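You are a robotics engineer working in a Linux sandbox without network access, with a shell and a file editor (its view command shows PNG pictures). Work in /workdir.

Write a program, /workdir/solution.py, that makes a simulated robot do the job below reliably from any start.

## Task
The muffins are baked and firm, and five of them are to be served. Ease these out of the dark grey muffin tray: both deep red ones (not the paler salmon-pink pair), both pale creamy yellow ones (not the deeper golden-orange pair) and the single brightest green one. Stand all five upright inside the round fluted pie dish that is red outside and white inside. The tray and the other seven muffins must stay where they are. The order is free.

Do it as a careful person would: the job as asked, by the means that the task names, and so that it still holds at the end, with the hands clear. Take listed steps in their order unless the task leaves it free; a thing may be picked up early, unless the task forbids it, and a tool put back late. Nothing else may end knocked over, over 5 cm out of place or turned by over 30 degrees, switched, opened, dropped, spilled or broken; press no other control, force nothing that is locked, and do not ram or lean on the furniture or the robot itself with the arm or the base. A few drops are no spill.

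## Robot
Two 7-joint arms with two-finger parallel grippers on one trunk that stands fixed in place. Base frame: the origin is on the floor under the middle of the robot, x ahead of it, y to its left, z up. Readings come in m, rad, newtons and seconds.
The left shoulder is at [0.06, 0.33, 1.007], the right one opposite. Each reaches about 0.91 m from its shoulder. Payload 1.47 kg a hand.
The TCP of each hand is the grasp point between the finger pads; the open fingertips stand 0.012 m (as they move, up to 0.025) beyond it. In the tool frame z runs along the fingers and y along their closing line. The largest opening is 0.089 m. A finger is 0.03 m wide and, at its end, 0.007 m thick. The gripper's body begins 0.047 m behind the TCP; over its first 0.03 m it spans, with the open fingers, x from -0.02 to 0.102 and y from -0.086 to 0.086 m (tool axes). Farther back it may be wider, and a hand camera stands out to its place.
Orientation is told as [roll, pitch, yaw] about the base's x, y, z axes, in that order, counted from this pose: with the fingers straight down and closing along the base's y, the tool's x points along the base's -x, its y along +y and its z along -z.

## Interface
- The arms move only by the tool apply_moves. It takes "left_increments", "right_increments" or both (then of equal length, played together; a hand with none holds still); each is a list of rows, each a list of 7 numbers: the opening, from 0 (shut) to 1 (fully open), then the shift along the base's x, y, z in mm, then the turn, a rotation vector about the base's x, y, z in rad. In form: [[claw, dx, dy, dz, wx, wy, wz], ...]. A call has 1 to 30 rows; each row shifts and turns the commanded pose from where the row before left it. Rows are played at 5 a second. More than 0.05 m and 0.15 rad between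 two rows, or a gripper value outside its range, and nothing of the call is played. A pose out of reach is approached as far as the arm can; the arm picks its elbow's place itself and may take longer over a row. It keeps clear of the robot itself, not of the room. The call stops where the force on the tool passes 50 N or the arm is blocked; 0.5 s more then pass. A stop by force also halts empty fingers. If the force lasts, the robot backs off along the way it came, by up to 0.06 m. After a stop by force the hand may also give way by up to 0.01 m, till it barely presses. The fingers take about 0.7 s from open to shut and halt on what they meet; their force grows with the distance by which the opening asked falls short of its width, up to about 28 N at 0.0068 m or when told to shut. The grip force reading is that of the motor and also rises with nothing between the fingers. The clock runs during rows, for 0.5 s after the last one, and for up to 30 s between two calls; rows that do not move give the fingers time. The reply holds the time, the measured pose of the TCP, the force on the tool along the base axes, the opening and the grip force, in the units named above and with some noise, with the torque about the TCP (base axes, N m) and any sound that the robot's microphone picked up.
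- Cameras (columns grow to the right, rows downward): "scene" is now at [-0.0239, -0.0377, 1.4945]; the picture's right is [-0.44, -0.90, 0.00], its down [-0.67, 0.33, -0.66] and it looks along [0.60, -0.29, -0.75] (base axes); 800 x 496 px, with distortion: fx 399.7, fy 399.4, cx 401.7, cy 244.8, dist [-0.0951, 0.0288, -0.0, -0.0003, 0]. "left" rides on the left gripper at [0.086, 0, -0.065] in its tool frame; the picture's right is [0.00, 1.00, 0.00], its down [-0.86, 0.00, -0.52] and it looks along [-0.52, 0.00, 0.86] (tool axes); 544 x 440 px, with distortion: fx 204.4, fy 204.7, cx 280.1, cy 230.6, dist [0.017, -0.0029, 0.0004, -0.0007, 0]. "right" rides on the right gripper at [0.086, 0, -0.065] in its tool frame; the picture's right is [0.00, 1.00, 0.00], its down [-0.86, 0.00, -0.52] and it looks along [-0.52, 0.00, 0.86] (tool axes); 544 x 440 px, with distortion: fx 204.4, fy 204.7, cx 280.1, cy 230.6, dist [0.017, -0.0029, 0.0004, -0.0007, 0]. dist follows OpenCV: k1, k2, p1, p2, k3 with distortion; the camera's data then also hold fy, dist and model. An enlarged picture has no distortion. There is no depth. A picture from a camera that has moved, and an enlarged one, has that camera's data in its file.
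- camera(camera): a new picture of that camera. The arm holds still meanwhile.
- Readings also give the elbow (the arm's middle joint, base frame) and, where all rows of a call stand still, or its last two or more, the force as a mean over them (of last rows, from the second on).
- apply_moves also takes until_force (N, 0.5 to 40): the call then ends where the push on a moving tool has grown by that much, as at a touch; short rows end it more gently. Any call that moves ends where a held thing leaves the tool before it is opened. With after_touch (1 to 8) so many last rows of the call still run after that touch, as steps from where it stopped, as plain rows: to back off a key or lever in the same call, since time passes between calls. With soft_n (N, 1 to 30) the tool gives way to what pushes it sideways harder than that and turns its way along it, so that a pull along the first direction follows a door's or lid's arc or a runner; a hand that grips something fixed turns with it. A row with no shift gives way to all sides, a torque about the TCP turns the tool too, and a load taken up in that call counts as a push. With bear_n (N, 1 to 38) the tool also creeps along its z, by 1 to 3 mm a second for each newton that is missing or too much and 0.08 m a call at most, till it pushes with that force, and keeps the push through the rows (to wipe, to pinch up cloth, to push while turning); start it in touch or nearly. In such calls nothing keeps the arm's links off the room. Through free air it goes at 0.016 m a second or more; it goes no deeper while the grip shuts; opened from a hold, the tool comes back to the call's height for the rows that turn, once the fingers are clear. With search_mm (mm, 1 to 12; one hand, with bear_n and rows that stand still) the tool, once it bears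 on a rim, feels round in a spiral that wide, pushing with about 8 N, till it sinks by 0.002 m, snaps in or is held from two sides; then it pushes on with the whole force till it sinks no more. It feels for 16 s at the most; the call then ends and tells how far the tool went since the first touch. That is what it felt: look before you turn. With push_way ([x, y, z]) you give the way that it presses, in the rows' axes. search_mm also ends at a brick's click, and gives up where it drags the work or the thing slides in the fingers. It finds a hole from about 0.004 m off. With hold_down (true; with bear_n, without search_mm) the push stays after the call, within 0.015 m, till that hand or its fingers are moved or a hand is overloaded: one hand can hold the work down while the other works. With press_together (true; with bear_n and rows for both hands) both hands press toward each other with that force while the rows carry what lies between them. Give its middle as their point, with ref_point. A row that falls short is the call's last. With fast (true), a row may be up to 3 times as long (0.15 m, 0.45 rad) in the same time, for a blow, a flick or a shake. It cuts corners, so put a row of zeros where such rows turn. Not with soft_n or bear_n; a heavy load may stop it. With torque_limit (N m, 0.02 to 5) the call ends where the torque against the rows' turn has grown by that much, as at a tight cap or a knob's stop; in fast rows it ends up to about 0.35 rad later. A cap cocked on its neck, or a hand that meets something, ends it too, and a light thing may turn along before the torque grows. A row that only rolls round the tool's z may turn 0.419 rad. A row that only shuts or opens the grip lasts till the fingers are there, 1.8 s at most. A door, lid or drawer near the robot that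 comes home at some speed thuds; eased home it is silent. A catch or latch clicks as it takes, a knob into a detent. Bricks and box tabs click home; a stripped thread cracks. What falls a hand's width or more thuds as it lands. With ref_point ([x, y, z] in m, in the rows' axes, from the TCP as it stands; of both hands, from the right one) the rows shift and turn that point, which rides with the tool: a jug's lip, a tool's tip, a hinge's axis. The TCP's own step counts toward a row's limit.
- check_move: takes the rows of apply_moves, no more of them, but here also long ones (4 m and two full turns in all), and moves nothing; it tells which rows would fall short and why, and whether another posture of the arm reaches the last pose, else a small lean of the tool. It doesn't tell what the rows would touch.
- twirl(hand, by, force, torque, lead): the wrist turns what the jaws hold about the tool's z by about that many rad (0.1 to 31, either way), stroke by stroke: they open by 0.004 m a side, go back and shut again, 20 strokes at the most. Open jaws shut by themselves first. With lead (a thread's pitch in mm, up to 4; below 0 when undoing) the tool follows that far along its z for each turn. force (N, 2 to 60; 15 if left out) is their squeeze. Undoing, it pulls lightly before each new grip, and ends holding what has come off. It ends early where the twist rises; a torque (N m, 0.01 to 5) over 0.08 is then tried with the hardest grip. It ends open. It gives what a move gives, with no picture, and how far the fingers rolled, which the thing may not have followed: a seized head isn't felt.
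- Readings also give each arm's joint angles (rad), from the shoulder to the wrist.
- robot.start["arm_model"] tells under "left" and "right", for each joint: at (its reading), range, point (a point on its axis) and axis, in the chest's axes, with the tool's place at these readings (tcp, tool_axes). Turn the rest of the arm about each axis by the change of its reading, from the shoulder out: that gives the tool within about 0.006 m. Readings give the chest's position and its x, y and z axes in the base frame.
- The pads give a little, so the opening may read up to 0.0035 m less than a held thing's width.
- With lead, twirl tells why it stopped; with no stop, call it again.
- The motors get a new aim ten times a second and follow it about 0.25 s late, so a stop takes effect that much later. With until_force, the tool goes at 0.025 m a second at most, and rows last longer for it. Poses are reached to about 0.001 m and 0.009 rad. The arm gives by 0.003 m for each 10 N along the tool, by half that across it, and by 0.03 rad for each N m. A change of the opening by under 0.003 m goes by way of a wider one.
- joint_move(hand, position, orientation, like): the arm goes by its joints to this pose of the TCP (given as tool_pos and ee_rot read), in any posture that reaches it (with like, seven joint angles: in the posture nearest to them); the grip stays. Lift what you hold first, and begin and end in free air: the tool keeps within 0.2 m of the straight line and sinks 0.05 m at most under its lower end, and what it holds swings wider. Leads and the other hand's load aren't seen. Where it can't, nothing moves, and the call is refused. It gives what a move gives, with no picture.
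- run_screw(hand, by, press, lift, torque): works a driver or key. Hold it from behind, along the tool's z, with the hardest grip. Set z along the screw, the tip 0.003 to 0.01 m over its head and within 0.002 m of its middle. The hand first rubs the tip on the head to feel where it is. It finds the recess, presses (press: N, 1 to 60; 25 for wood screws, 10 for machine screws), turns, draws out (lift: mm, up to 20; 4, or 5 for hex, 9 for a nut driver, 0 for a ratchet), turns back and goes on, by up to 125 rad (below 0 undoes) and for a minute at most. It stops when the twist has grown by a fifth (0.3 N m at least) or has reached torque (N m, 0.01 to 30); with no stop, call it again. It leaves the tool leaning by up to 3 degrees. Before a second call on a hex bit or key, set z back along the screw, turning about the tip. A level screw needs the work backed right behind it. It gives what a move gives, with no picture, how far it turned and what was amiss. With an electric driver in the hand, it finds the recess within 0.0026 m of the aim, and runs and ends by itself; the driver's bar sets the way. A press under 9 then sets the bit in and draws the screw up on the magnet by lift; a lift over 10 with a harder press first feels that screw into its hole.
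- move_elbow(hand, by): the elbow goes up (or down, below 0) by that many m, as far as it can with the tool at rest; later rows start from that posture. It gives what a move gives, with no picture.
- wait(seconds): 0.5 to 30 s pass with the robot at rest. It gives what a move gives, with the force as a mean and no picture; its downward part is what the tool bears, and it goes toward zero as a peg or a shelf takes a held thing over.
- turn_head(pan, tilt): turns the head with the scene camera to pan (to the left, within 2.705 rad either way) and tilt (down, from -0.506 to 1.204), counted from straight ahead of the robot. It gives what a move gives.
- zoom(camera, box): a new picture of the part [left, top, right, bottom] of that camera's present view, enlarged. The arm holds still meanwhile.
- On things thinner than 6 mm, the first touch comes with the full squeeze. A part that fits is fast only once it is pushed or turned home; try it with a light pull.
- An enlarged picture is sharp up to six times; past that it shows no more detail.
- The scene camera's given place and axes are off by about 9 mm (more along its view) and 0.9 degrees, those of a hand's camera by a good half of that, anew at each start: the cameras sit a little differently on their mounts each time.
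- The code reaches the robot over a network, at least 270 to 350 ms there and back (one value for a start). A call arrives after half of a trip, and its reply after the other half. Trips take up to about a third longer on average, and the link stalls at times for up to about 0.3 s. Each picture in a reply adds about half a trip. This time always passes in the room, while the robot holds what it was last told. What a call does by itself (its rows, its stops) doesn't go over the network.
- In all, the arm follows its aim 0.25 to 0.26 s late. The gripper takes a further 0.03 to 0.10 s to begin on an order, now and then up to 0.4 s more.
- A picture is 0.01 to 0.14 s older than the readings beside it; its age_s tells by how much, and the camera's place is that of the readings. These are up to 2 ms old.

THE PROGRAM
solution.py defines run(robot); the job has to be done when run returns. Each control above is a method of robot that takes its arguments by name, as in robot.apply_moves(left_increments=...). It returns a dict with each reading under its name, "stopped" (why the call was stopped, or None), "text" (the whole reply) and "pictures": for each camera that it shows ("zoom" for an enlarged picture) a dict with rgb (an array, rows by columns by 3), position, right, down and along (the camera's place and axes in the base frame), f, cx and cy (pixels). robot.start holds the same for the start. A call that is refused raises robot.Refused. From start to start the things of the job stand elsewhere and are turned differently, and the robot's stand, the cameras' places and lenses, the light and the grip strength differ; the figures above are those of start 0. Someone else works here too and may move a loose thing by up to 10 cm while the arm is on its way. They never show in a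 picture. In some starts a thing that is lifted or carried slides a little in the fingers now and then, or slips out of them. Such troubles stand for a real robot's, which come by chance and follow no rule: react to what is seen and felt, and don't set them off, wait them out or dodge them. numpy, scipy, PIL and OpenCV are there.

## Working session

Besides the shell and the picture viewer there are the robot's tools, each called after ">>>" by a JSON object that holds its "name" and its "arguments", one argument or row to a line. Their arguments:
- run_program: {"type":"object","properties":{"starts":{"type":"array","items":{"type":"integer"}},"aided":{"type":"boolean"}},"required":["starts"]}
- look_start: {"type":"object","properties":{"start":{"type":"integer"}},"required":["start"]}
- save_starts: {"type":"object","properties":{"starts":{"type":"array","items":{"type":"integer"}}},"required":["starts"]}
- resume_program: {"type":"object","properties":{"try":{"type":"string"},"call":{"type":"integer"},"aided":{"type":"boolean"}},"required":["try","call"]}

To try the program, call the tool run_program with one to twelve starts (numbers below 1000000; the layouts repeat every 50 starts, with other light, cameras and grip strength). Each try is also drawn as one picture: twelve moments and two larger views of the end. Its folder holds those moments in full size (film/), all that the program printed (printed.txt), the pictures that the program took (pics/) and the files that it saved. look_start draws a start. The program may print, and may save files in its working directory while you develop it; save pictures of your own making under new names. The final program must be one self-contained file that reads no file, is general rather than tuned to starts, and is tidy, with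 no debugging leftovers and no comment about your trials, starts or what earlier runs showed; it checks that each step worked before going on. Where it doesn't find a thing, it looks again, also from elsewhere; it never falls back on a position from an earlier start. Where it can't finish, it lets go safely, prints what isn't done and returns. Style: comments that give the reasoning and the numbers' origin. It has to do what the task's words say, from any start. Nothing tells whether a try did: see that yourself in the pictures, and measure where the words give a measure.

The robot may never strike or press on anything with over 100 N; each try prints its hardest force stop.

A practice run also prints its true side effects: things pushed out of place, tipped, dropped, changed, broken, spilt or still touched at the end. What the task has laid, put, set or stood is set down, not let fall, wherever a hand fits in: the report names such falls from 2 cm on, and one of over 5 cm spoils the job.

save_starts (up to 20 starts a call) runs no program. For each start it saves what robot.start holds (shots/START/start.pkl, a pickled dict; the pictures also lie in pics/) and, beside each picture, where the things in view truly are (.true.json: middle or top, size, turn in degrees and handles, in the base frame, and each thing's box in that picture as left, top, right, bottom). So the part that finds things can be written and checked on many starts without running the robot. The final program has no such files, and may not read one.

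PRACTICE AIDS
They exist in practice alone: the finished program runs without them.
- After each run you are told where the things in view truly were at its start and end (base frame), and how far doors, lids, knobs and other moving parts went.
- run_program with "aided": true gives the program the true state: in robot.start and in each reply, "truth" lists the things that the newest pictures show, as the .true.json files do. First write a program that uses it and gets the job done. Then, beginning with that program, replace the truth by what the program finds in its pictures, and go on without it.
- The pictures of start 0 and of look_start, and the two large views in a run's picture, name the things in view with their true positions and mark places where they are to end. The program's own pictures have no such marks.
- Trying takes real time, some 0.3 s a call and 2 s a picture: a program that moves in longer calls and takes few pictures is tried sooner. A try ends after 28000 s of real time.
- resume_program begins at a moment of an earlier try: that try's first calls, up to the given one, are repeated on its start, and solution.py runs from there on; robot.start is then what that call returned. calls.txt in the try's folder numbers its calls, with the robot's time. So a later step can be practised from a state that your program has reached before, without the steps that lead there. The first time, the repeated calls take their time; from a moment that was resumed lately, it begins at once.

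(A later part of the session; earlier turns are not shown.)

>>> {"name": "run_program", "arguments": {
  "starts": [1516,2022,2524,3025,3526,4028,4529,5033,5535,6038,6519,7023],
  "aided": false
}}

```text
start 1516: the program ran to its end; ended at 212 s after 92 calls; force stops 0; side effects: none; picture: runs/025_start1516/film.png
truly, at the start (base frame, m): bright green muffin middle [0.569, -0.322, 0.989]; pie dish top [0.533, -0.713, 0.947], turned -96.0 degrees; yellow muffin middle [0.569, -0.238, 0.989]; yellow muffin middle [0.569, -0.155, 0.989]; red muffin middle [0.486, -0.238, 0.989]; red muffin middle [0.486, -0.154, 0.988]; pink muffin middle [0.486, -0.322, 0.989]; muffin tin middle [0.569, -0.28, 0.982], turned -90.0 degrees; olive green muffin middle [0.653, -0.155, 0.989]; oven glove middle [0.569, -0.279, 0.954], turned 0.0 degrees; pink muffin middle [0.485, -0.404, 0.987]; olive green muffin middle [0.653, -0.238, 0.989]; pale green muffin middle [0.569, -0.405, 0.988]; orange muffin middle [0.653, -0.322, 0.989]; cooker front right knob middle [0.527, -0.025, 0.825], turned to 0.0 degrees (shut 0.0, open 160.0); cooker back right knob middle [0.527, 0.065, 0.825], turned to 0.0 degrees (shut 0.0, open 160.0)
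truly, at the end (base frame, m): bright green muffin middle [0.582, -0.749, 0.965]; pie dish top [0.533, -0.713, 0.947], turned -96.0 degrees; yellow muffin middle [0.585, -0.675, 0.965]; yellow muffin middle [0.513, -0.652, 0.966]; red muffin middle [0.513, -0.774, 0.965]; red muffin middle [0.47, -0.712, 0.965]; pie dish middle [0.533, -0.713, 0.962], turned -96.0 degrees; pink muffin middle [0.485, -0.404, 0.987]; pale green muffin middle [0.568, -0.405, 0.988]; orange muffin middle [0.652, -0.405, 0.989]; cooling rack middle [0.82, -0.6, 0.949], turned -90.0 degrees; pink muffin middle [0.486, -0.321, 0.989]; orange muffin middle [0.653, -0.321, 0.989]; side plate middle [0.8, -0.925, 0.95], turned -90.0 degrees; oven glove middle [0.569, -0.279, 0.954], turned 0.0 degrees; muffin tin middle [0.569, -0.28, 0.982], turned -90.0 degrees
truly, parts that move: cooker front right knob turns from 0 (shut) to 160 (open) degrees: 0 at the start, 0 to 0 on the way, 0 at the end; cooker back right knob turns from 0 (shut) to 160 (open) degrees: 0 at the start, 0 to 0 on the way, 0 at the end; top drawer slides from 0 (shut) to 615 (open) mm: 0 at the start, 0 to 0 on the way, 0 at the end; cooker oven dial turns from 0 (shut) to 260 (open) degrees: 0 at the start, 0 to 0 on the way, 0 at the end; kitchen scale tare button slides from 0 (shut) to 2 (open) mm: -0 at the start, -0 to -0 on the way, -0 at the end
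Done: all five muffins stand in the dish.

start 2022: the program ran to its end; ended at 225 s after 92 calls; force stops 0; side effects: none; picture: runs/025_start2022/film.png
truly, at the start (base frame, m): bright green muffin middle [0.519, -0.272, 0.989]; pie dish top [0.491, -0.718, 0.947], turned 178.0 degrees; yellow muffin middle [0.519, -0.188, 0.989]; yellow muffin middle [0.519, -0.105, 0.989]; red muffin middle [0.436, -0.188, 0.989]; red muffin middle [0.436, -0.104, 0.988]; pink muffin middle [0.436, -0.272, 0.989]; muffin tin middle [0.519, -0.23, 0.982], turned -90.0 degrees; olive green muffin middle [0.603, -0.105, 0.989]; oven glove middle [0.519, -0.229, 0.954], turned 0.0 degrees; pink muffin middle [0.435, -0.354, 0.987]; cooker oven dial middle [0.477, 0.25, 0.825], turned to 0.0 degrees (shut 0.0, open 260.0); cooker back right knob middle [0.477, 0.115, 0.825], turned to 0.0 degrees (shut 0.0, open 160.0); olive green muffin middle [0.603, -0.188, 0.989]; large burner cap middle [0.64, 0.107, 0.901], turned -90.0 degrees; cooker front right knob middle [0.477, 0.025, 0.825], turned to 0.0 degrees (shut 0.0, open 160.0)
truly, at the end (base frame, m): bright green muffin middle [0.542, -0.75, 0.965]; pie dish top [0.491, -0.718, 0.947], turned 178.0 degrees; yellow muffin middle [0.537, -0.677, 0.965]; yellow muffin middle [0.466, -0.66, 0.965]; red muffin middle [0.478, -0.781, 0.965]; red muffin middle [0.43, -0.724, 0.965]; pie dish middle [0.491, -0.718, 0.962], turned 178.0 degrees; pink muffin middle [0.437, -0.356, 0.987]; pale green muffin middle [0.521, -0.355, 0.987]; cooling rack middle [0.77, -0.55, 0.949], turned -90.0 degrees; side plate middle [0.75, -0.875, 0.95], turned -90.0 degrees; orange muffin middle [0.604,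 -0.355, 0.987]; wooden coaster middle [0.48, -1.05, 0.944], turned -90.0 degrees; cooker oven dial middle [0.477, 0.25, 0.825], turned to 0.0 degrees (shut 0.0, open 260.0); cooker back right knob middle [0.477, 0.115, 0.825], turned to 0.0 degrees (shut 0.0, open 160.0); large burner cap middle [0.64, 0.107, 0.901], turned -90.0 degrees
truly, parts that move: cooker oven dial turns from 0 (shut) to 260 (open) degrees: 0 at the start, 0 to 0 on the way, 0 at the end; cooker back right knob turns from 0 (shut) to 160 (open) degrees: 0 at the start, 0 to 0 on the way, 0 at the end; cooker front right knob turns from 0 (shut) to 160 (open) degrees: 0 at the start, 0 to 0 on the way, 0 at the end; top drawer slides from 0 (shut) to 615 (open) mm: 0 at the start, 0 to 0 on the way, 0 at the end; kitchen scale tare button slides from 0 (shut) to 2 (open) mm: -0 at the start, -0 to -0 on the way, -0 at the end
Done: all five muffins stand in the dish.

start 2524: the program ran to its end; ended at 207 s after 92 calls; force stops 0; side effects: none; picture: runs/025_start2524/film.png
truly, at the start (base frame, m): bright green muffin middle [0.519, -0.272, 0.989]; pie dish top [0.489, -0.558, 0.947], turned 89.0 degrees; yellow muffin middle [0.519, -0.188, 0.989]; yellow muffin middle [0.519, -0.105, 0.989]; red muffin middle [0.436, -0.188, 0.989]; red muffin middle [0.436, -0.104, 0.988]; pink muffin middle [0.436, -0.272, 0.989]; muffin tin middle [0.519, -0.23, 0.982], turned -90.0 degrees; olive green muffin middle [0.603, -0.104, 0.989]; oven glove middle [0.519, -0.228, 0.954], turned 0.0 degrees; pink muffin middle [0.435, -0.354, 0.987]; olive green muffin middle [0.603, -0.188, 0.989]; pale green muffin middle [0.52, -0.355, 0.988]; orange muffin middle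 [0.603, -0.272, 0.989]; cooker oven dial middle [0.477, 0.25, 0.825], turned to 0.0 degrees (shut 0.0, open 260.0); cooker back right knob middle [0.477, 0.115, 0.825], turned to 0.0 degrees (shut 0.0, open 160.0)
truly, at the end (base frame, m): bright green muffin middle [0.55, -0.546, 0.965]; pie dish top [0.489, -0.558, 0.947], turned 89.0 degrees; yellow muffin middle [0.495, -0.498, 0.965]; yellow muffin middle [0.429, -0.534, 0.966]; red muffin middle [0.522, -0.613, 0.965]; red muffin middle [0.447, -0.606, 0.965]; pie dish middle [0.489, -0.558, 0.962], turned 89.0 degrees; pink muffin middle [0.435, -0.354, 0.987]; pale green muffin middle [0.519, -0.355, 0.988]; orange muffin middle [0.603, -0.355, 0.989]; pink muffin middle [0.436, -0.272, 0.989]; orange muffin middle [0.603, -0.272, 0.989]; cooling rack middle [0.77, -0.55, 0.949], turned -90.0 degrees; muffin tin middle [0.52, -0.23, 0.982], turned -90.0 degrees; oven glove middle [0.519, -0.229, 0.954], turned 0.0 degrees; cooker oven dial middle [0.477, 0.25, 0.825], turned to 0.0 degrees (shut 0.0, open 260.0)
truly, parts that move: cooker oven dial turns from 0 (shut) to 260 (open) degrees: 0 at the start, 0 to 0 on the way, 0 at the end; cooker back right knob turns from 0 (shut) to 160 (open) degrees: 0 at the start, 0 to 0 on the way, 0 at the end; top drawer slides from 0 (shut) to 615 (open) mm: 0 at the start, 0 to 0 on the way, 0 at the end; cooker front right knob turns from 0 (shut) to 160 (open) degrees: 0 at the start, 0 to 0 on the way, 0 at the end
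Done: all five muffins stand in the dish.

start 3025: the program ran to its end; ended at 228 s after 92 calls; force stops 0; side effects: none; picture: runs/025_start3025/film.png
truly, at the start (base frame, m): bright green muffin middle [0.519, -0.322, 0.989]; pie dish top [0.467, -0.805, 0.947], turned -89.0 degrees; yellow muffin middle [0.519, -0.238, 0.989]; yellow muffin middle [0.519, -0.155, 0.989]; red muffin middle [0.436, -0.238, 0.989]; red muffin middle [0.436, -0.154, 0.988]; pink muffin middle [0.436, -0.322, 0.989]; muffin tin middle [0.519, -0.28, 0.982], turned -90.0 degrees; oven glove middle [0.519, -0.278, 0.954], turned 0.0 degrees; olive green muffin middle [0.603, -0.154, 0.989]; pink muffin middle [0.435, -0.404, 0.987]; olive green muffin middle [0.603, -0.238, 0.989]; pale green muffin middle [0.52, -0.405, 0.988]; orange muffin middle [0.603, -0.322, 0.989]; orange muffin middle [0.603, -0.405, 0.989]; cooker front right knob middle [0.477, -0.025, 0.825], turned to 0.0 degrees (shut 0.0, open 160.0)
truly, at the end (base frame, m): bright green muffin middle [0.507, -0.853, 0.965]; pie dish top [0.467, -0.805, 0.947], turned -90.0 degrees; yellow muffin middle [0.525, -0.78, 0.965]; yellow muffin middle [0.463, -0.743, 0.965]; red muffin middle [0.434, -0.86, 0.965]; red muffin middle [0.406, -0.793, 0.965]; pie dish middle [0.467, -0.805, 0.962], turned -90.0 degrees; wooden coaster middle [0.48, -1.1, 0.944], turned -90.0 degrees; pink muffin middle [0.435, -0.404, 0.987]; side plate middle [0.75, -0.925, 0.95], turned -90.0 degrees; pale green muffin middle [0.519, -0.404, 0.988]; cooling rack middle [0.77, -0.6, 0.949], turned -90.0 degrees; orange muffin middle [0.603, -0.404, 0.989]; cooker oven dial middle [0.477, 0.2, 0.825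], turned to 0.0 degrees (shut 0.0, open 260.0)
truly, parts that move: cooker front right knob turns from 0 (shut) to 160 (open) degrees: 0 at the start, 0 to 0 on the way, 0 at the end; top drawer slides from 0 (shut) to 615 (open) mm: 0 at the start, 0 to 0 on the way, 0 at the end; cooker oven dial turns from 0 (shut) to 260 (open) degrees: 0 at the start, 0 to 0 on the way, 0 at the end; kitchen scale tare button slides from 0 (shut) to 2 (open) mm: -0 at the start, -0 to -0 on the way, -0 at the end; cooker back right knob turns from 0 (shut) to 160 (open) degrees: 0 at the start, 0 to 0 on the way, 0 at the end
Done: all five muffins stand in the dish.

start 3526: the program ran to its end; ended at 201 s after 92 calls; force stops 0; side effects: none; picture: runs/025_start3526/film.png
truly, at the start (base frame, m): bright green muffin middle [0.569, -0.372, 0.989]; pie dish top [0.511, -0.687, 0.947], turned -90.0 degrees; yellow muffin middle [0.569, -0.288, 0.989]; yellow muffin middle [0.569, -0.205, 0.989]; red muffin middle [0.486, -0.288, 0.989]; red muffin middle [0.486, -0.204, 0.988]; pink muffin middle [0.486, -0.372, 0.989]; muffin tin middle [0.569, -0.33, 0.982], turned -90.0 degrees; olive green muffin middle [0.653, -0.204, 0.989]; oven glove middle [0.569, -0.328, 0.954], turned 0.0 degrees; pink muffin middle [0.485, -0.454, 0.987]; olive green muffin middle [0.653, -0.288, 0.989]; cooker front right knob middle [0.527, -0.075, 0.825], turned to 0.0 degrees (shut 0.0, open 160.0); pale green muffin middle [0.57, -0.455, 0.988]; orange muffin middle [0.653, -0.372, 0.989]; cooker back right knob middle [0.527, 0.015, 0.825], turned to 0.0 degrees (shut 0.0, open 160.0)
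truly, at the end (base frame, m): bright green muffin middle [0.566, -0.712, 0.965]; pie dish top [0.511, -0.687, 0.947], turned -90.0 degrees; yellow muffin middle [0.552, -0.639, 0.965]; yellow muffin middle [0.475, -0.632, 0.966]; red muffin middle [0.507, -0.749, 0.965]; red muffin middle [0.446, -0.701, 0.965]; pie dish middle [0.511, -0.687, 0.962], turned -90.0 degrees; pink muffin middle [0.484, -0.453, 0.987]; pale green muffin middle [0.568, -0.454, 0.988]; orange muffin middle [0.651, -0.455, 0.989]; pink muffin middle [0.485, -0.371, 0.989]; orange muffin middle [0.652, -0.372, 0.989]; muffin tin middle [0.568, -0.33, 0.982], turned -90.0 degrees; oven glove middle [0.569, -0.329, 0.954], turned 0.0 degrees; cooling rack middle [0.82, -0.65, 0.949], turned -90.0 degrees; olive green muffin middle [0.652, -0.288, 0.989]
truly, parts that move: cooker front right knob turns from 0 (shut) to 160 (open) degrees: 0 at the start, 0 to 0 on the way, 0 at the end; cooker back right knob turns from 0 (shut) to 160 (open) degrees: 0 at the start, 0 to 0 on the way, 0 at the end; top drawer slides from 0 (shut) to 615 (open) mm: 0 at the start, 0 to 0 on the way, 0 at the end
Done: all five muffins stand in the dish.

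start 4028: the program ran to its end; ended at 213 s after 92 calls; force stops 0; side effects: none; picture: runs/025_start4028/film.png
truly, at the start (base frame, m): bright green muffin middle [0.519, -0.422, 0.989]; pie dish top [0.478, -0.851, 0.947], turned -85.0 degrees; yellow muffin middle [0.519, -0.338, 0.989]; yellow muffin middle [0.519, -0.255, 0.989]; red muffin middle [0.436, -0.338, 0.989]; red muffin middle [0.436, -0.254, 0.988]; cooker oven dial middle [0.477, 0.1, 0.825], turned to 0.0 degrees (shut 0.0, open 260.0); cooker back left knob middle [0.477, 0.235, 0.825], turned to 0.0 degrees (shut 0.0, open 160.0); pink muffin middle [0.436, -0.422, 0.989]; muffin tin middle [0.519, -0.38, 0.982], turned -90.0 degrees; olive green muffin middle [0.603, -0.254, 0.989]; cooker back right knob middle [0.477, -0.035, 0.825], turned to 0.0 degrees (shut 0.0, open 160.0); small burner cap middle [0.643, 0.243, 0.901], turned -90.0 degrees; small burner crown middle [0.643, 0.243, 0.892], turned -90.0 degrees; olive green muffin middle [0.603, -0.338, 0.989]; cooker front left knob middle [0.477, 0.325, 0.825], turned to 0.0 degrees (shut 0.0, open 160.0)
truly, at the end (base frame, m): bright green muffin middle [0.518, -0.899, 0.965]; pie dish top [0.478, -0.851, 0.947], turned -85.0 degrees; yellow muffin middle [0.534, -0.822, 0.965]; yellow muffin middle [0.471, -0.787, 0.965]; red muffin middle [0.442, -0.905, 0.965]; red muffin middle [0.416, -0.839, 0.965]; pie dish middle [0.478, -0.851, 0.962], turned -85.0 degrees; pink muffin middle [0.434, -0.503, 0.987]; pale green muffin middle [0.517, -0.504, 0.988]; cooker oven dial middle [0.477, 0.1, 0.825], turned to 0.0 degrees (shut 0.0, open 260.0); orange muffin middle [0.601, -0.505, 0.988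]; cooker back left knob middle [0.477, 0.235, 0.825], turned to 0.0 degrees (shut 0.0, open 160.0); cooling rack middle [0.77, -0.7, 0.949], turned -90.0 degrees; cooker back right knob middle [0.477, -0.035, 0.825], turned to 0.0 degrees (shut 0.0, open 160.0); small burner cap middle [0.643, 0.243, 0.901], turned -90.0 degrees; small burner crown middle [0.643, 0.243, 0.892], turned -90.0 degrees
truly, parts that move: cooker oven dial turns from 0 (shut) to 260 (open) degrees: 0 at the start, 0 to 0 on the way, 0 at the end; cooker back left knob turns from 0 (shut) to 160 (open) degrees: 0 at the start, 0 to 0 on the way, 0 at the end; cooker back right knob turns from 0 (shut) to 160 (open) degrees: 0 at the start, 0 to 0 on the way, 0 at the end; cooker front left knob turns from 0 (shut) to 160 (open) degrees: 0 at the start, 0 to 0 on the way, 0 at the end; top drawer slides from 0 (shut) to 615 (open) mm: 0 at the start, 0 to 0 on the way, 0 at the end; cooker front right knob turns from 0 (shut) to 160 (open) degrees: 0 at the start, 0 to 0 on the way, 0 at the end
Done: all five muffins stand in the dish.

start 4529: the program ran to its end; ended at 207 s after 92 calls; force stops 0; side effects: none; picture: runs/025_start4529/film.png
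truly, at the start (base frame, m): bright green muffin middle [0.519, -0.272, 0.989]; pie dish top [0.479, -0.601, 0.947], turned 94.0 degrees; yellow muffin middle [0.519, -0.188, 0.989]; yellow muffin middle [0.519, -0.105, 0.989]; red muffin middle [0.436, -0.188, 0.989]; red muffin middle [0.436, -0.104, 0.988]; pink muffin middle [0.436, -0.272, 0.989]; muffin tin middle [0.519, -0.23, 0.982], turned -90.0 degrees; olive green muffin middle [0.603, -0.105, 0.989]; oven glove middle [0.519, -0.229, 0.954], turned 0.0 degrees; olive green muffin middle [0.603, -0.188, 0.989]; pink muffin middle [0.435, -0.354, 0.987]; orange muffin middle [0.603, -0.272, 0.989]; pale green muffin middle [0.519, -0.355, 0.988]; cooker front right knob middle [0.477, 0.025, 0.825], turned to 0.0 degrees (shut 0.0, open 160.0); orange muffin middle [0.603, -0.355, 0.989]
truly, at the end (base frame, m): bright green muffin middle [0.539, -0.599, 0.965]; pie dish top [0.479, -0.601, 0.947], turned 94.0 degrees; yellow muffin middle [0.494, -0.54, 0.965]; yellow muffin middle [0.425, -0.565, 0.965]; red muffin middle [0.502, -0.659, 0.965]; red muffin middle [0.43, -0.64, 0.965]; pie dish middle [0.479, -0.601, 0.962], turned 94.0 degrees; pink muffin middle [0.438, -0.356, 0.987]; pale green muffin middle [0.522, -0.355, 0.988]; orange muffin middle [0.606, -0.354, 0.989]; pink muffin middle [0.437, -0.273, 0.989]; cooling rack middle [0.77, -0.55, 0.949], turned -90.0 degrees; orange muffin middle [0.604, -0.27, 0.989]; oven glove middle [0.519, -0.229, 0.954], turned 0.0 degrees; muffin tin middle [0.519, -0.23, 0.982], turned -89.0 degrees
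truly, parts that move: cooker front right knob turns from 0 (shut) to 160 (open) degrees: 0 at the start, 0 to 0 on the way, 0 at the end; top drawer slides from 0 (shut) to 615 (open) mm: 0 at the start, 0 to 0 on the way, 0 at the end; cooker back right knob turns from 0 (shut) to 160 (open) degrees: 0 at the start, 0 to 0 on the way, 0 at the end
Done: all five muffins stand in the dish.

start 5033: the program ran to its end; ended at 211 s after 92 calls; force stops 0; side effects: none; picture: runs/025_start5033/film.png
truly, at the start (base frame, m): bright green muffin middle [0.569, -0.322, 0.989]; pie dish top [0.539, -0.702, 0.947], turned -93.0 degrees; yellow muffin middle [0.569, -0.238, 0.989]; yellow muffin middle [0.569, -0.155, 0.989]; red muffin middle [0.486, -0.238, 0.989]; red muffin middle [0.486, -0.154, 0.988]; pink muffin middle [0.486, -0.322, 0.989]; muffin tin middle [0.569, -0.28, 0.982], turned -90.0 degrees; oven glove middle [0.569, -0.279, 0.954], turned 0.0 degrees; olive green muffin middle [0.653, -0.155, 0.989]; pink muffin middle [0.485, -0.404, 0.987]; olive green muffin middle [0.653, -0.238, 0.989]; pale green muffin middle [0.569, -0.405, 0.988]; orange muffin middle [0.653, -0.322, 0.989]; cooker front right knob middle [0.527, -0.025, 0.825], turned to 0.0 degrees (shut 0.0, open 160.0); cooker back right knob middle [0.527, 0.065, 0.825], turned to 0.0 degrees (shut 0.0, open 160.0)
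truly, at the end (base frame, m): bright green muffin middle [0.59, -0.732, 0.965]; pie dish top [0.539, -0.702, 0.947], turned -93.0 degrees; yellow muffin middle [0.589, -0.655, 0.965]; yellow muffin middle [0.515, -0.64, 0.966]; red muffin middle [0.521, -0.761, 0.965]; red muffin middle [0.475, -0.699, 0.965]; pie dish middle [0.539, -0.702, 0.962], turned -93.0 degrees; pink muffin middle [0.485, -0.404, 0.987]; pale green muffin middle [0.569, -0.405, 0.988]; orange muffin middle [0.652, -0.405, 0.989]; cooling rack middle [0.82, -0.6, 0.949], turned -90.0 degrees; pink muffin middle [0.485, -0.321, 0.989]; orange muffin middle [0.653, -0.321, 0.989]; oven glove middle [0.569, -0.279, 0.954], turned 0.0 degrees; muffin tin middle [0.568, -0.28, 0.982], turned -90.0 degrees; side plate middle [0.8, -0.925, 0.95], turned -90.0 degrees
truly, parts that move: cooker front right knob turns from 0 (shut) to 160 (open) degrees: 0 at the start, 0 to 0 on the way, 0 at the end; cooker back right knob turns from 0 (shut) to 160 (open) degrees: 0 at the start, 0 to 0 on the way, 0 at the end; top drawer slides from 0 (shut) to 615 (open) mm: 0 at the start, 0 to 0 on the way, 0 at the end
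Done: all five muffins stand in the dish.

start 5535: the program ran to its end; ended at 210 s after 92 calls; force stops 0; side effects: none; picture: runs/025_start5535/film.png
truly, at the start (base frame, m): bright green muffin middle [0.519, -0.322, 0.989]; pie dish top [0.473, -0.661, 0.947], turned -175.0 degrees; yellow muffin middle [0.519, -0.238, 0.989]; yellow muffin middle [0.519, -0.155, 0.989]; red muffin middle [0.436, -0.238, 0.989]; red muffin middle [0.436, -0.154, 0.988]; pink muffin middle [0.436, -0.322, 0.989]; muffin tin middle [0.519, -0.28, 0.982], turned -90.0 degrees; olive green muffin middle [0.603, -0.155, 0.989]; oven glove middle [0.519, -0.279, 0.954], turned 0.0 degrees; olive green muffin middle [0.603, -0.238, 0.989]; pink muffin middle [0.435, -0.404, 0.987]; orange muffin middle [0.603, -0.322, 0.989]; pale green muffin middle [0.519, -0.405, 0.988]; cooker front right knob middle [0.477, -0.025, 0.825], turned to 0.0 degrees (shut 0.0, open 160.0); orange muffin middle [0.603, -0.405, 0.989]
truly, at the end (base frame, m): bright green muffin middle [0.53, -0.675, 0.965]; pie dish top [0.473, -0.661, 0.947], turned -175.0 degrees; yellow muffin middle [0.505, -0.604, 0.965]; yellow muffin middle [0.431, -0.612, 0.965]; red muffin middle [0.478, -0.724, 0.965]; red muffin middle [0.413, -0.684, 0.965]; pie dish middle [0.473, -0.661, 0.962], turned -175.0 degrees; pink muffin middle [0.436, -0.404, 0.987]; pale green muffin middle [0.52, -0.404, 0.988]; orange muffin middle [0.604, -0.403, 0.989]; pink muffin middle [0.435, -0.321, 0.989]; cooling rack middle [0.77, -0.6, 0.949], turned -90.0 degrees; orange muffin middle [0.603, -0.32, 0.989]; oven glove middle [0.519, -0.279, 0.954], turned 0.0 degrees; muffin tin middle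 [0.517, -0.279, 0.982], turned -90.0 degrees; cooker oven dial middle [0.477, 0.2, 0.825], turned to 0.0 degrees (shut 0.0, open 260.0)
truly, parts that move: cooker front right knob turns from 0 (shut) to 160 (open) degrees: 0 at the start, 0 to 0 on the way, 0 at the end; cooker oven dial turns from 0 (shut) to 260 (open) degrees: 0 at the start, 0 to 0 on the way, 0 at the end; top drawer slides from 0 (shut) to 615 (open) mm: 0 at the start, 0 to 0 on the way, 0 at the end; cooker back right knob turns from 0 (shut) to 160 (open) degrees: 0 at the start, 0 to 0 on the way, 0 at the end
Done: all five muffins stand in the dish.

start 6038: the program ran to its end; ended at 212 s after 95 calls; force stops 0; side effects: none; picture: runs/025_start6038/film.png
truly, at the start (base frame, m): bright green muffin middle [0.519, -0.122, 0.989]; pie dish top [0.466, -0.446, 0.947], turned -3.0 degrees; yellow muffin middle [0.519, -0.038, 0.989]; yellow muffin middle [0.519, 0.045, 0.989]; red muffin middle [0.436, -0.038, 0.989]; red muffin middle [0.436, 0.046, 0.988]; pink muffin middle [0.436, -0.122, 0.989]; muffin tin middle [0.519, -0.08, 0.982], turned -90.0 degrees; pink muffin middle [0.435, -0.204, 0.987]; oven glove middle [0.519, -0.079, 0.954], turned 0.0 degrees; olive green muffin middle [0.603, 0.045, 0.989]; olive green muffin middle [0.603, -0.038, 0.989]; pale green muffin middle [0.52, -0.205, 0.988]; orange muffin middle [0.603, -0.122, 0.989]; orange muffin middle [0.603, -0.205, 0.989]; cooker front right knob middle [0.477, 0.175, 0.825], turned to 0.0 degrees (shut 0.0, open 160.0)
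truly, at the end (base frame, m): bright green muffin middle [0.516, -0.409, 0.965]; pie dish top [0.466, -0.446, 0.947], turned -3.0 degrees; yellow muffin middle [0.441, -0.388, 0.965]; yellow muffin middle [0.398, -0.447, 0.966]; red muffin middle [0.519, -0.486, 0.965]; red muffin middle [0.443, -0.503, 0.965]; pie dish middle [0.466, -0.446, 0.962], turned -3.0 degrees; pink muffin middle [0.436, -0.204, 0.987]; pale green muffin middle [0.52, -0.204, 0.988]; orange muffin middle [0.603, -0.204, 0.989]; pink muffin middle [0.436, -0.122, 0.989]; cooling rack middle [0.77, -0.4, 0.949], turned -90.0 degrees; orange muffin middle [0.603, -0.12, 0.989]; oven glove middle [0.519, -0.079, 0.954], turned 0.0 degrees; muffin tin middle [0.518, -0.08, 0.982], turned -89.0 degrees; cooker oven dial middle [0.478, 0.4, 0.825], turned to 0.0 degrees (shut 0.0, open 260.0)
truly, parts that move: cooker front right knob turns from 0 (shut) to 160 (open) degrees: 0 at the start, 0 to 0 on the way, 0 at the end; top drawer slides from 0 (shut) to 615 (open) mm: 0 at the start, 0 to 0 on the way, 0 at the end; cooker oven dial turns from 0 (shut) to 260 (open) degrees: 0 at the start, 0 to 0 on the way, 0 at the end; cooker back right knob turns from 0 (shut) to 160 (open) degrees: 0 at the start, 0 to 0 on the way, 0 at the end
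Done: all five muffins stand in the dish.

start 6519: the program ran to its end; ended at 208 s after 92 calls; force stops 0; side effects: none; picture: runs/025_start6519/film.png
truly, at the start (base frame, m): bright green muffin middle [0.519, -0.322, 0.989]; pie dish top [0.471, -0.694, 0.947], turned -8.0 degrees; yellow muffin middle [0.519, -0.238, 0.989]; yellow muffin middle [0.519, -0.155, 0.989]; red muffin middle [0.436, -0.238, 0.989]; red muffin middle [0.436, -0.154, 0.988]; pink muffin middle [0.436, -0.322, 0.989]; muffin tin middle [0.519, -0.28, 0.982], turned -90.0 degrees; olive green muffin middle [0.603, -0.155, 0.989]; oven glove middle [0.519, -0.279, 0.954], turned 0.0 degrees; olive green muffin middle [0.603, -0.238, 0.989]; pink muffin middle [0.435, -0.404, 0.987]; orange muffin middle [0.603, -0.322, 0.989]; pale green muffin middle [0.519, -0.405, 0.988]; orange muffin middle [0.603, -0.405, 0.989]; cooker front right knob middle [0.477, -0.025, 0.825], turned to 0.0 degrees (shut 0.0, open 160.0)
truly, at the end (base frame, m): bright green muffin middle [0.527, -0.718, 0.965]; pie dish top [0.471, -0.694, 0.947], turned -8.0 degrees; yellow muffin middle [0.511, -0.646, 0.965]; yellow muffin middle [0.438, -0.638, 0.965]; red muffin middle [0.466, -0.756, 0.965]; red muffin middle [0.407, -0.705, 0.965]; pie dish middle [0.471, -0.694, 0.962], turned -8.0 degrees; pink muffin middle [0.437, -0.405, 0.987]; pale green muffin middle [0.521, -0.405, 0.988]; orange muffin middle [0.605, -0.405, 0.988]; pink muffin middle [0.436, -0.322, 0.989]; cooling rack middle [0.77, -0.6, 0.949], turned -90.0 degrees; orange muffin middle [0.604, -0.322, 0.989]; oven glove middle [0.519, -0.279, 0.954], turned 0.0 degrees; muffin tin middle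 [0.52, -0.28, 0.983], turned -90.0 degrees
truly, parts that move: cooker front right knob turns from 0 (shut) to 160 (open) degrees: 0 at the start, 0 to 0 on the way, 0 at the end; top drawer slides from 0 (shut) to 615 (open) mm: 0 at the start, 0 to 0 on the way, 0 at the end; cooker back right knob turns from 0 (shut) to 160 (open) degrees: 0 at the start, 0 to 0 on the way, 0 at the end
Done: all five muffins stand in the dish.

start 7023: the program ran to its end; ended at 206 s after 92 calls; force stops 0; side effects: none; picture: runs/025_start7023/film.png
truly, at the start (base frame, m): bright green muffin middle [0.519, -0.322, 0.989]; pie dish top [0.484, -0.623, 0.947], turned 94.0 degrees; yellow muffin middle [0.519, -0.238, 0.989]; yellow muffin middle [0.519, -0.155, 0.989]; red muffin middle [0.436, -0.238, 0.989]; red muffin middle [0.436, -0.154, 0.988]; olive green muffin middle [0.603, -0.155, 0.989]; muffin tin middle [0.519, -0.28, 0.982], turned -90.0 degrees; pink muffin middle [0.436, -0.322, 0.989]; olive green muffin middle [0.603, -0.238, 0.989]; oven glove middle [0.519, -0.279, 0.954], turned 0.0 degrees; cooker front right knob middle [0.477, -0.025, 0.825], turned to 0.0 degrees (shut 0.0, open 160.0); orange muffin middle [0.603, -0.322, 0.989]; pink muffin middle [0.435, -0.404, 0.987]; cooker back right knob middle [0.477, 0.065, 0.825], turned to 0.0 degrees (shut 0.0, open 160.0); pale green muffin middle [0.519, -0.405, 0.988]
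truly, at the end (base frame, m): bright green muffin middle [0.544, -0.626, 0.965]; pie dish top [0.484, -0.623, 0.947], turned 94.0 degrees; yellow muffin middle [0.504, -0.563, 0.965]; yellow muffin middle [0.433, -0.581, 0.965]; red muffin middle [0.499, -0.683, 0.965]; red muffin middle [0.427, -0.654, 0.965]; pie dish middle [0.484, -0.623, 0.962], turned 94.0 degrees; pink muffin middle [0.435, -0.404, 0.987]; pale green muffin middle [0.52, -0.404, 0.988]; orange muffin middle [0.603, -0.404, 0.989]; pink muffin middle [0.436, -0.322, 0.989]; orange muffin middle [0.603, -0.32, 0.989]; cooling rack middle [0.77, -0.6, 0.949], turned -90.0 degrees; muffin tin middle [0.518, -0.279, 0.982], turned -90.0 degrees; oven glove middle [0.519, -0.279, 0.954], turned 0.0 degrees; cooker oven dial middle [0.477, 0.2, 0.825], turned to 0.0 degrees (shut 0.0, open 260.0)
truly, parts that move: cooker front right knob turns from 0 (shut) to 160 (open) degrees: 0 at the start, 0 to 0 on the way, 0 at the end; cooker back right knob turns from 0 (shut) to 160 (open) degrees: 0 at the start, 0 to 0 on the way, 0 at the end; cooker oven dial turns from 0 (shut) to 260 (open) degrees: 0 at the start, 0 to 0 on the way, 0 at the end; top drawer slides from 0 (shut) to 615 (open) mm: 0 at the start, 0 to 0 on the way, 0 at the end
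Done: all five muffins stand in the dish.
```

View /workdir/runs/025_start6038/film.png

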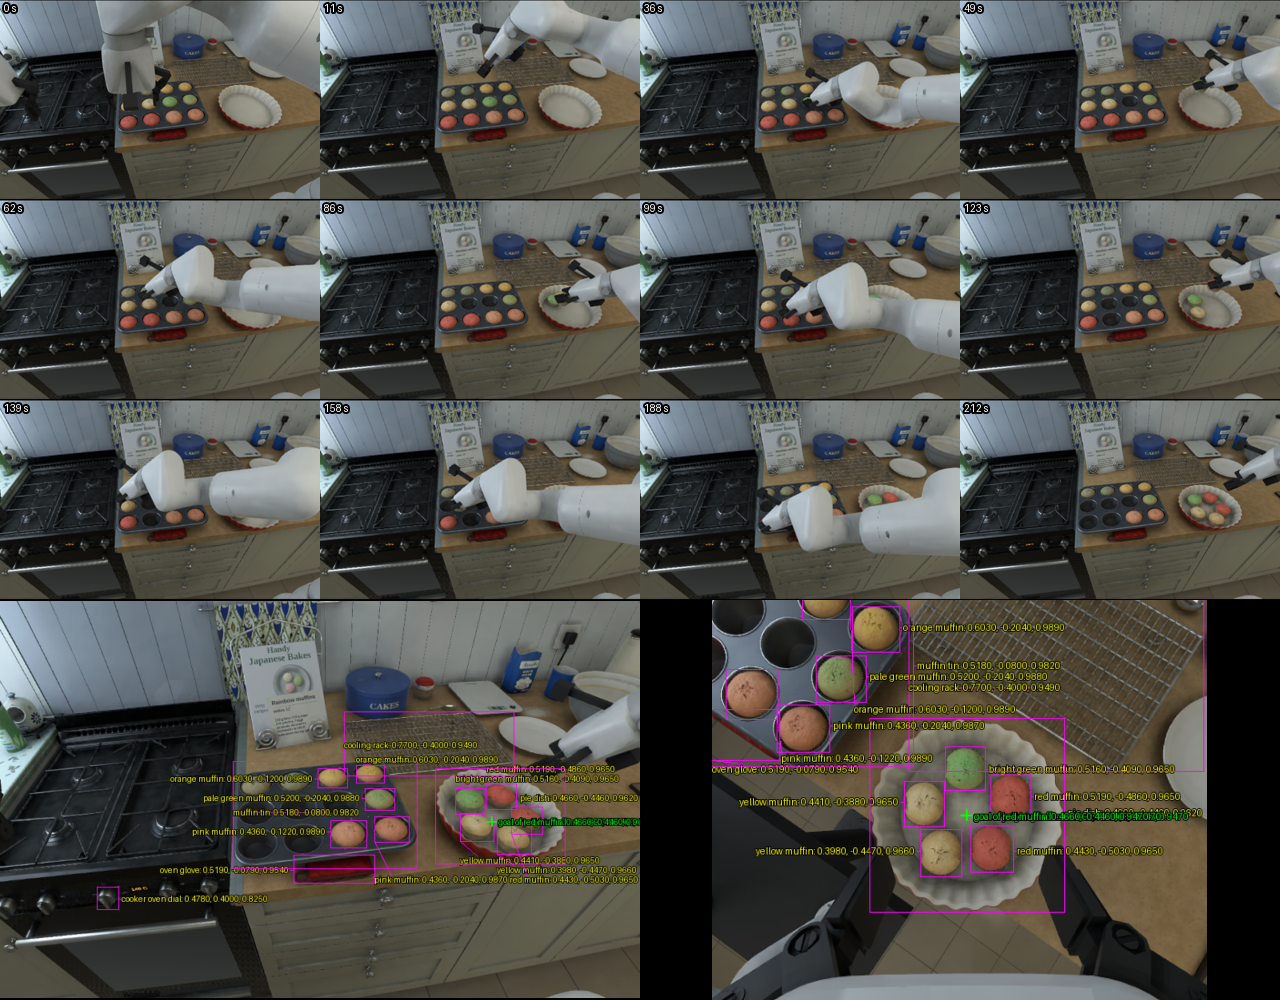

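```bash
cd /workdir && cut -c1-130 runs/025_start6038/calls.txt | head -24; cat runs/025_start6038/printed.txt
```

```text
1 3.2 s apply_moves
2 5.0 s apply_moves
3 5.4 s camera
4 8.1 s apply_moves
5 8.4 s camera
6 11.0 s apply_moves
7 11.3 s camera
8 13.0 s apply_moves
9 13.4 s camera
10 17.6 s apply_moves
11 18.0 s camera
12 21.6 s apply_moves
13 21.9 s camera
14 25.2 s apply_moves
15 25.6 s camera
16 28.8 s apply_moves
17 36.2 s apply_moves
18 39.4 s apply_moves
19 40.5 s apply_moves
20 40.9 s camera
21 42.3 s apply_moves
22 43.7 s apply_moves
23 45.4 s apply_moves
24 48.5 s apply_moves
Done: all five muffins stand in the dish.
```

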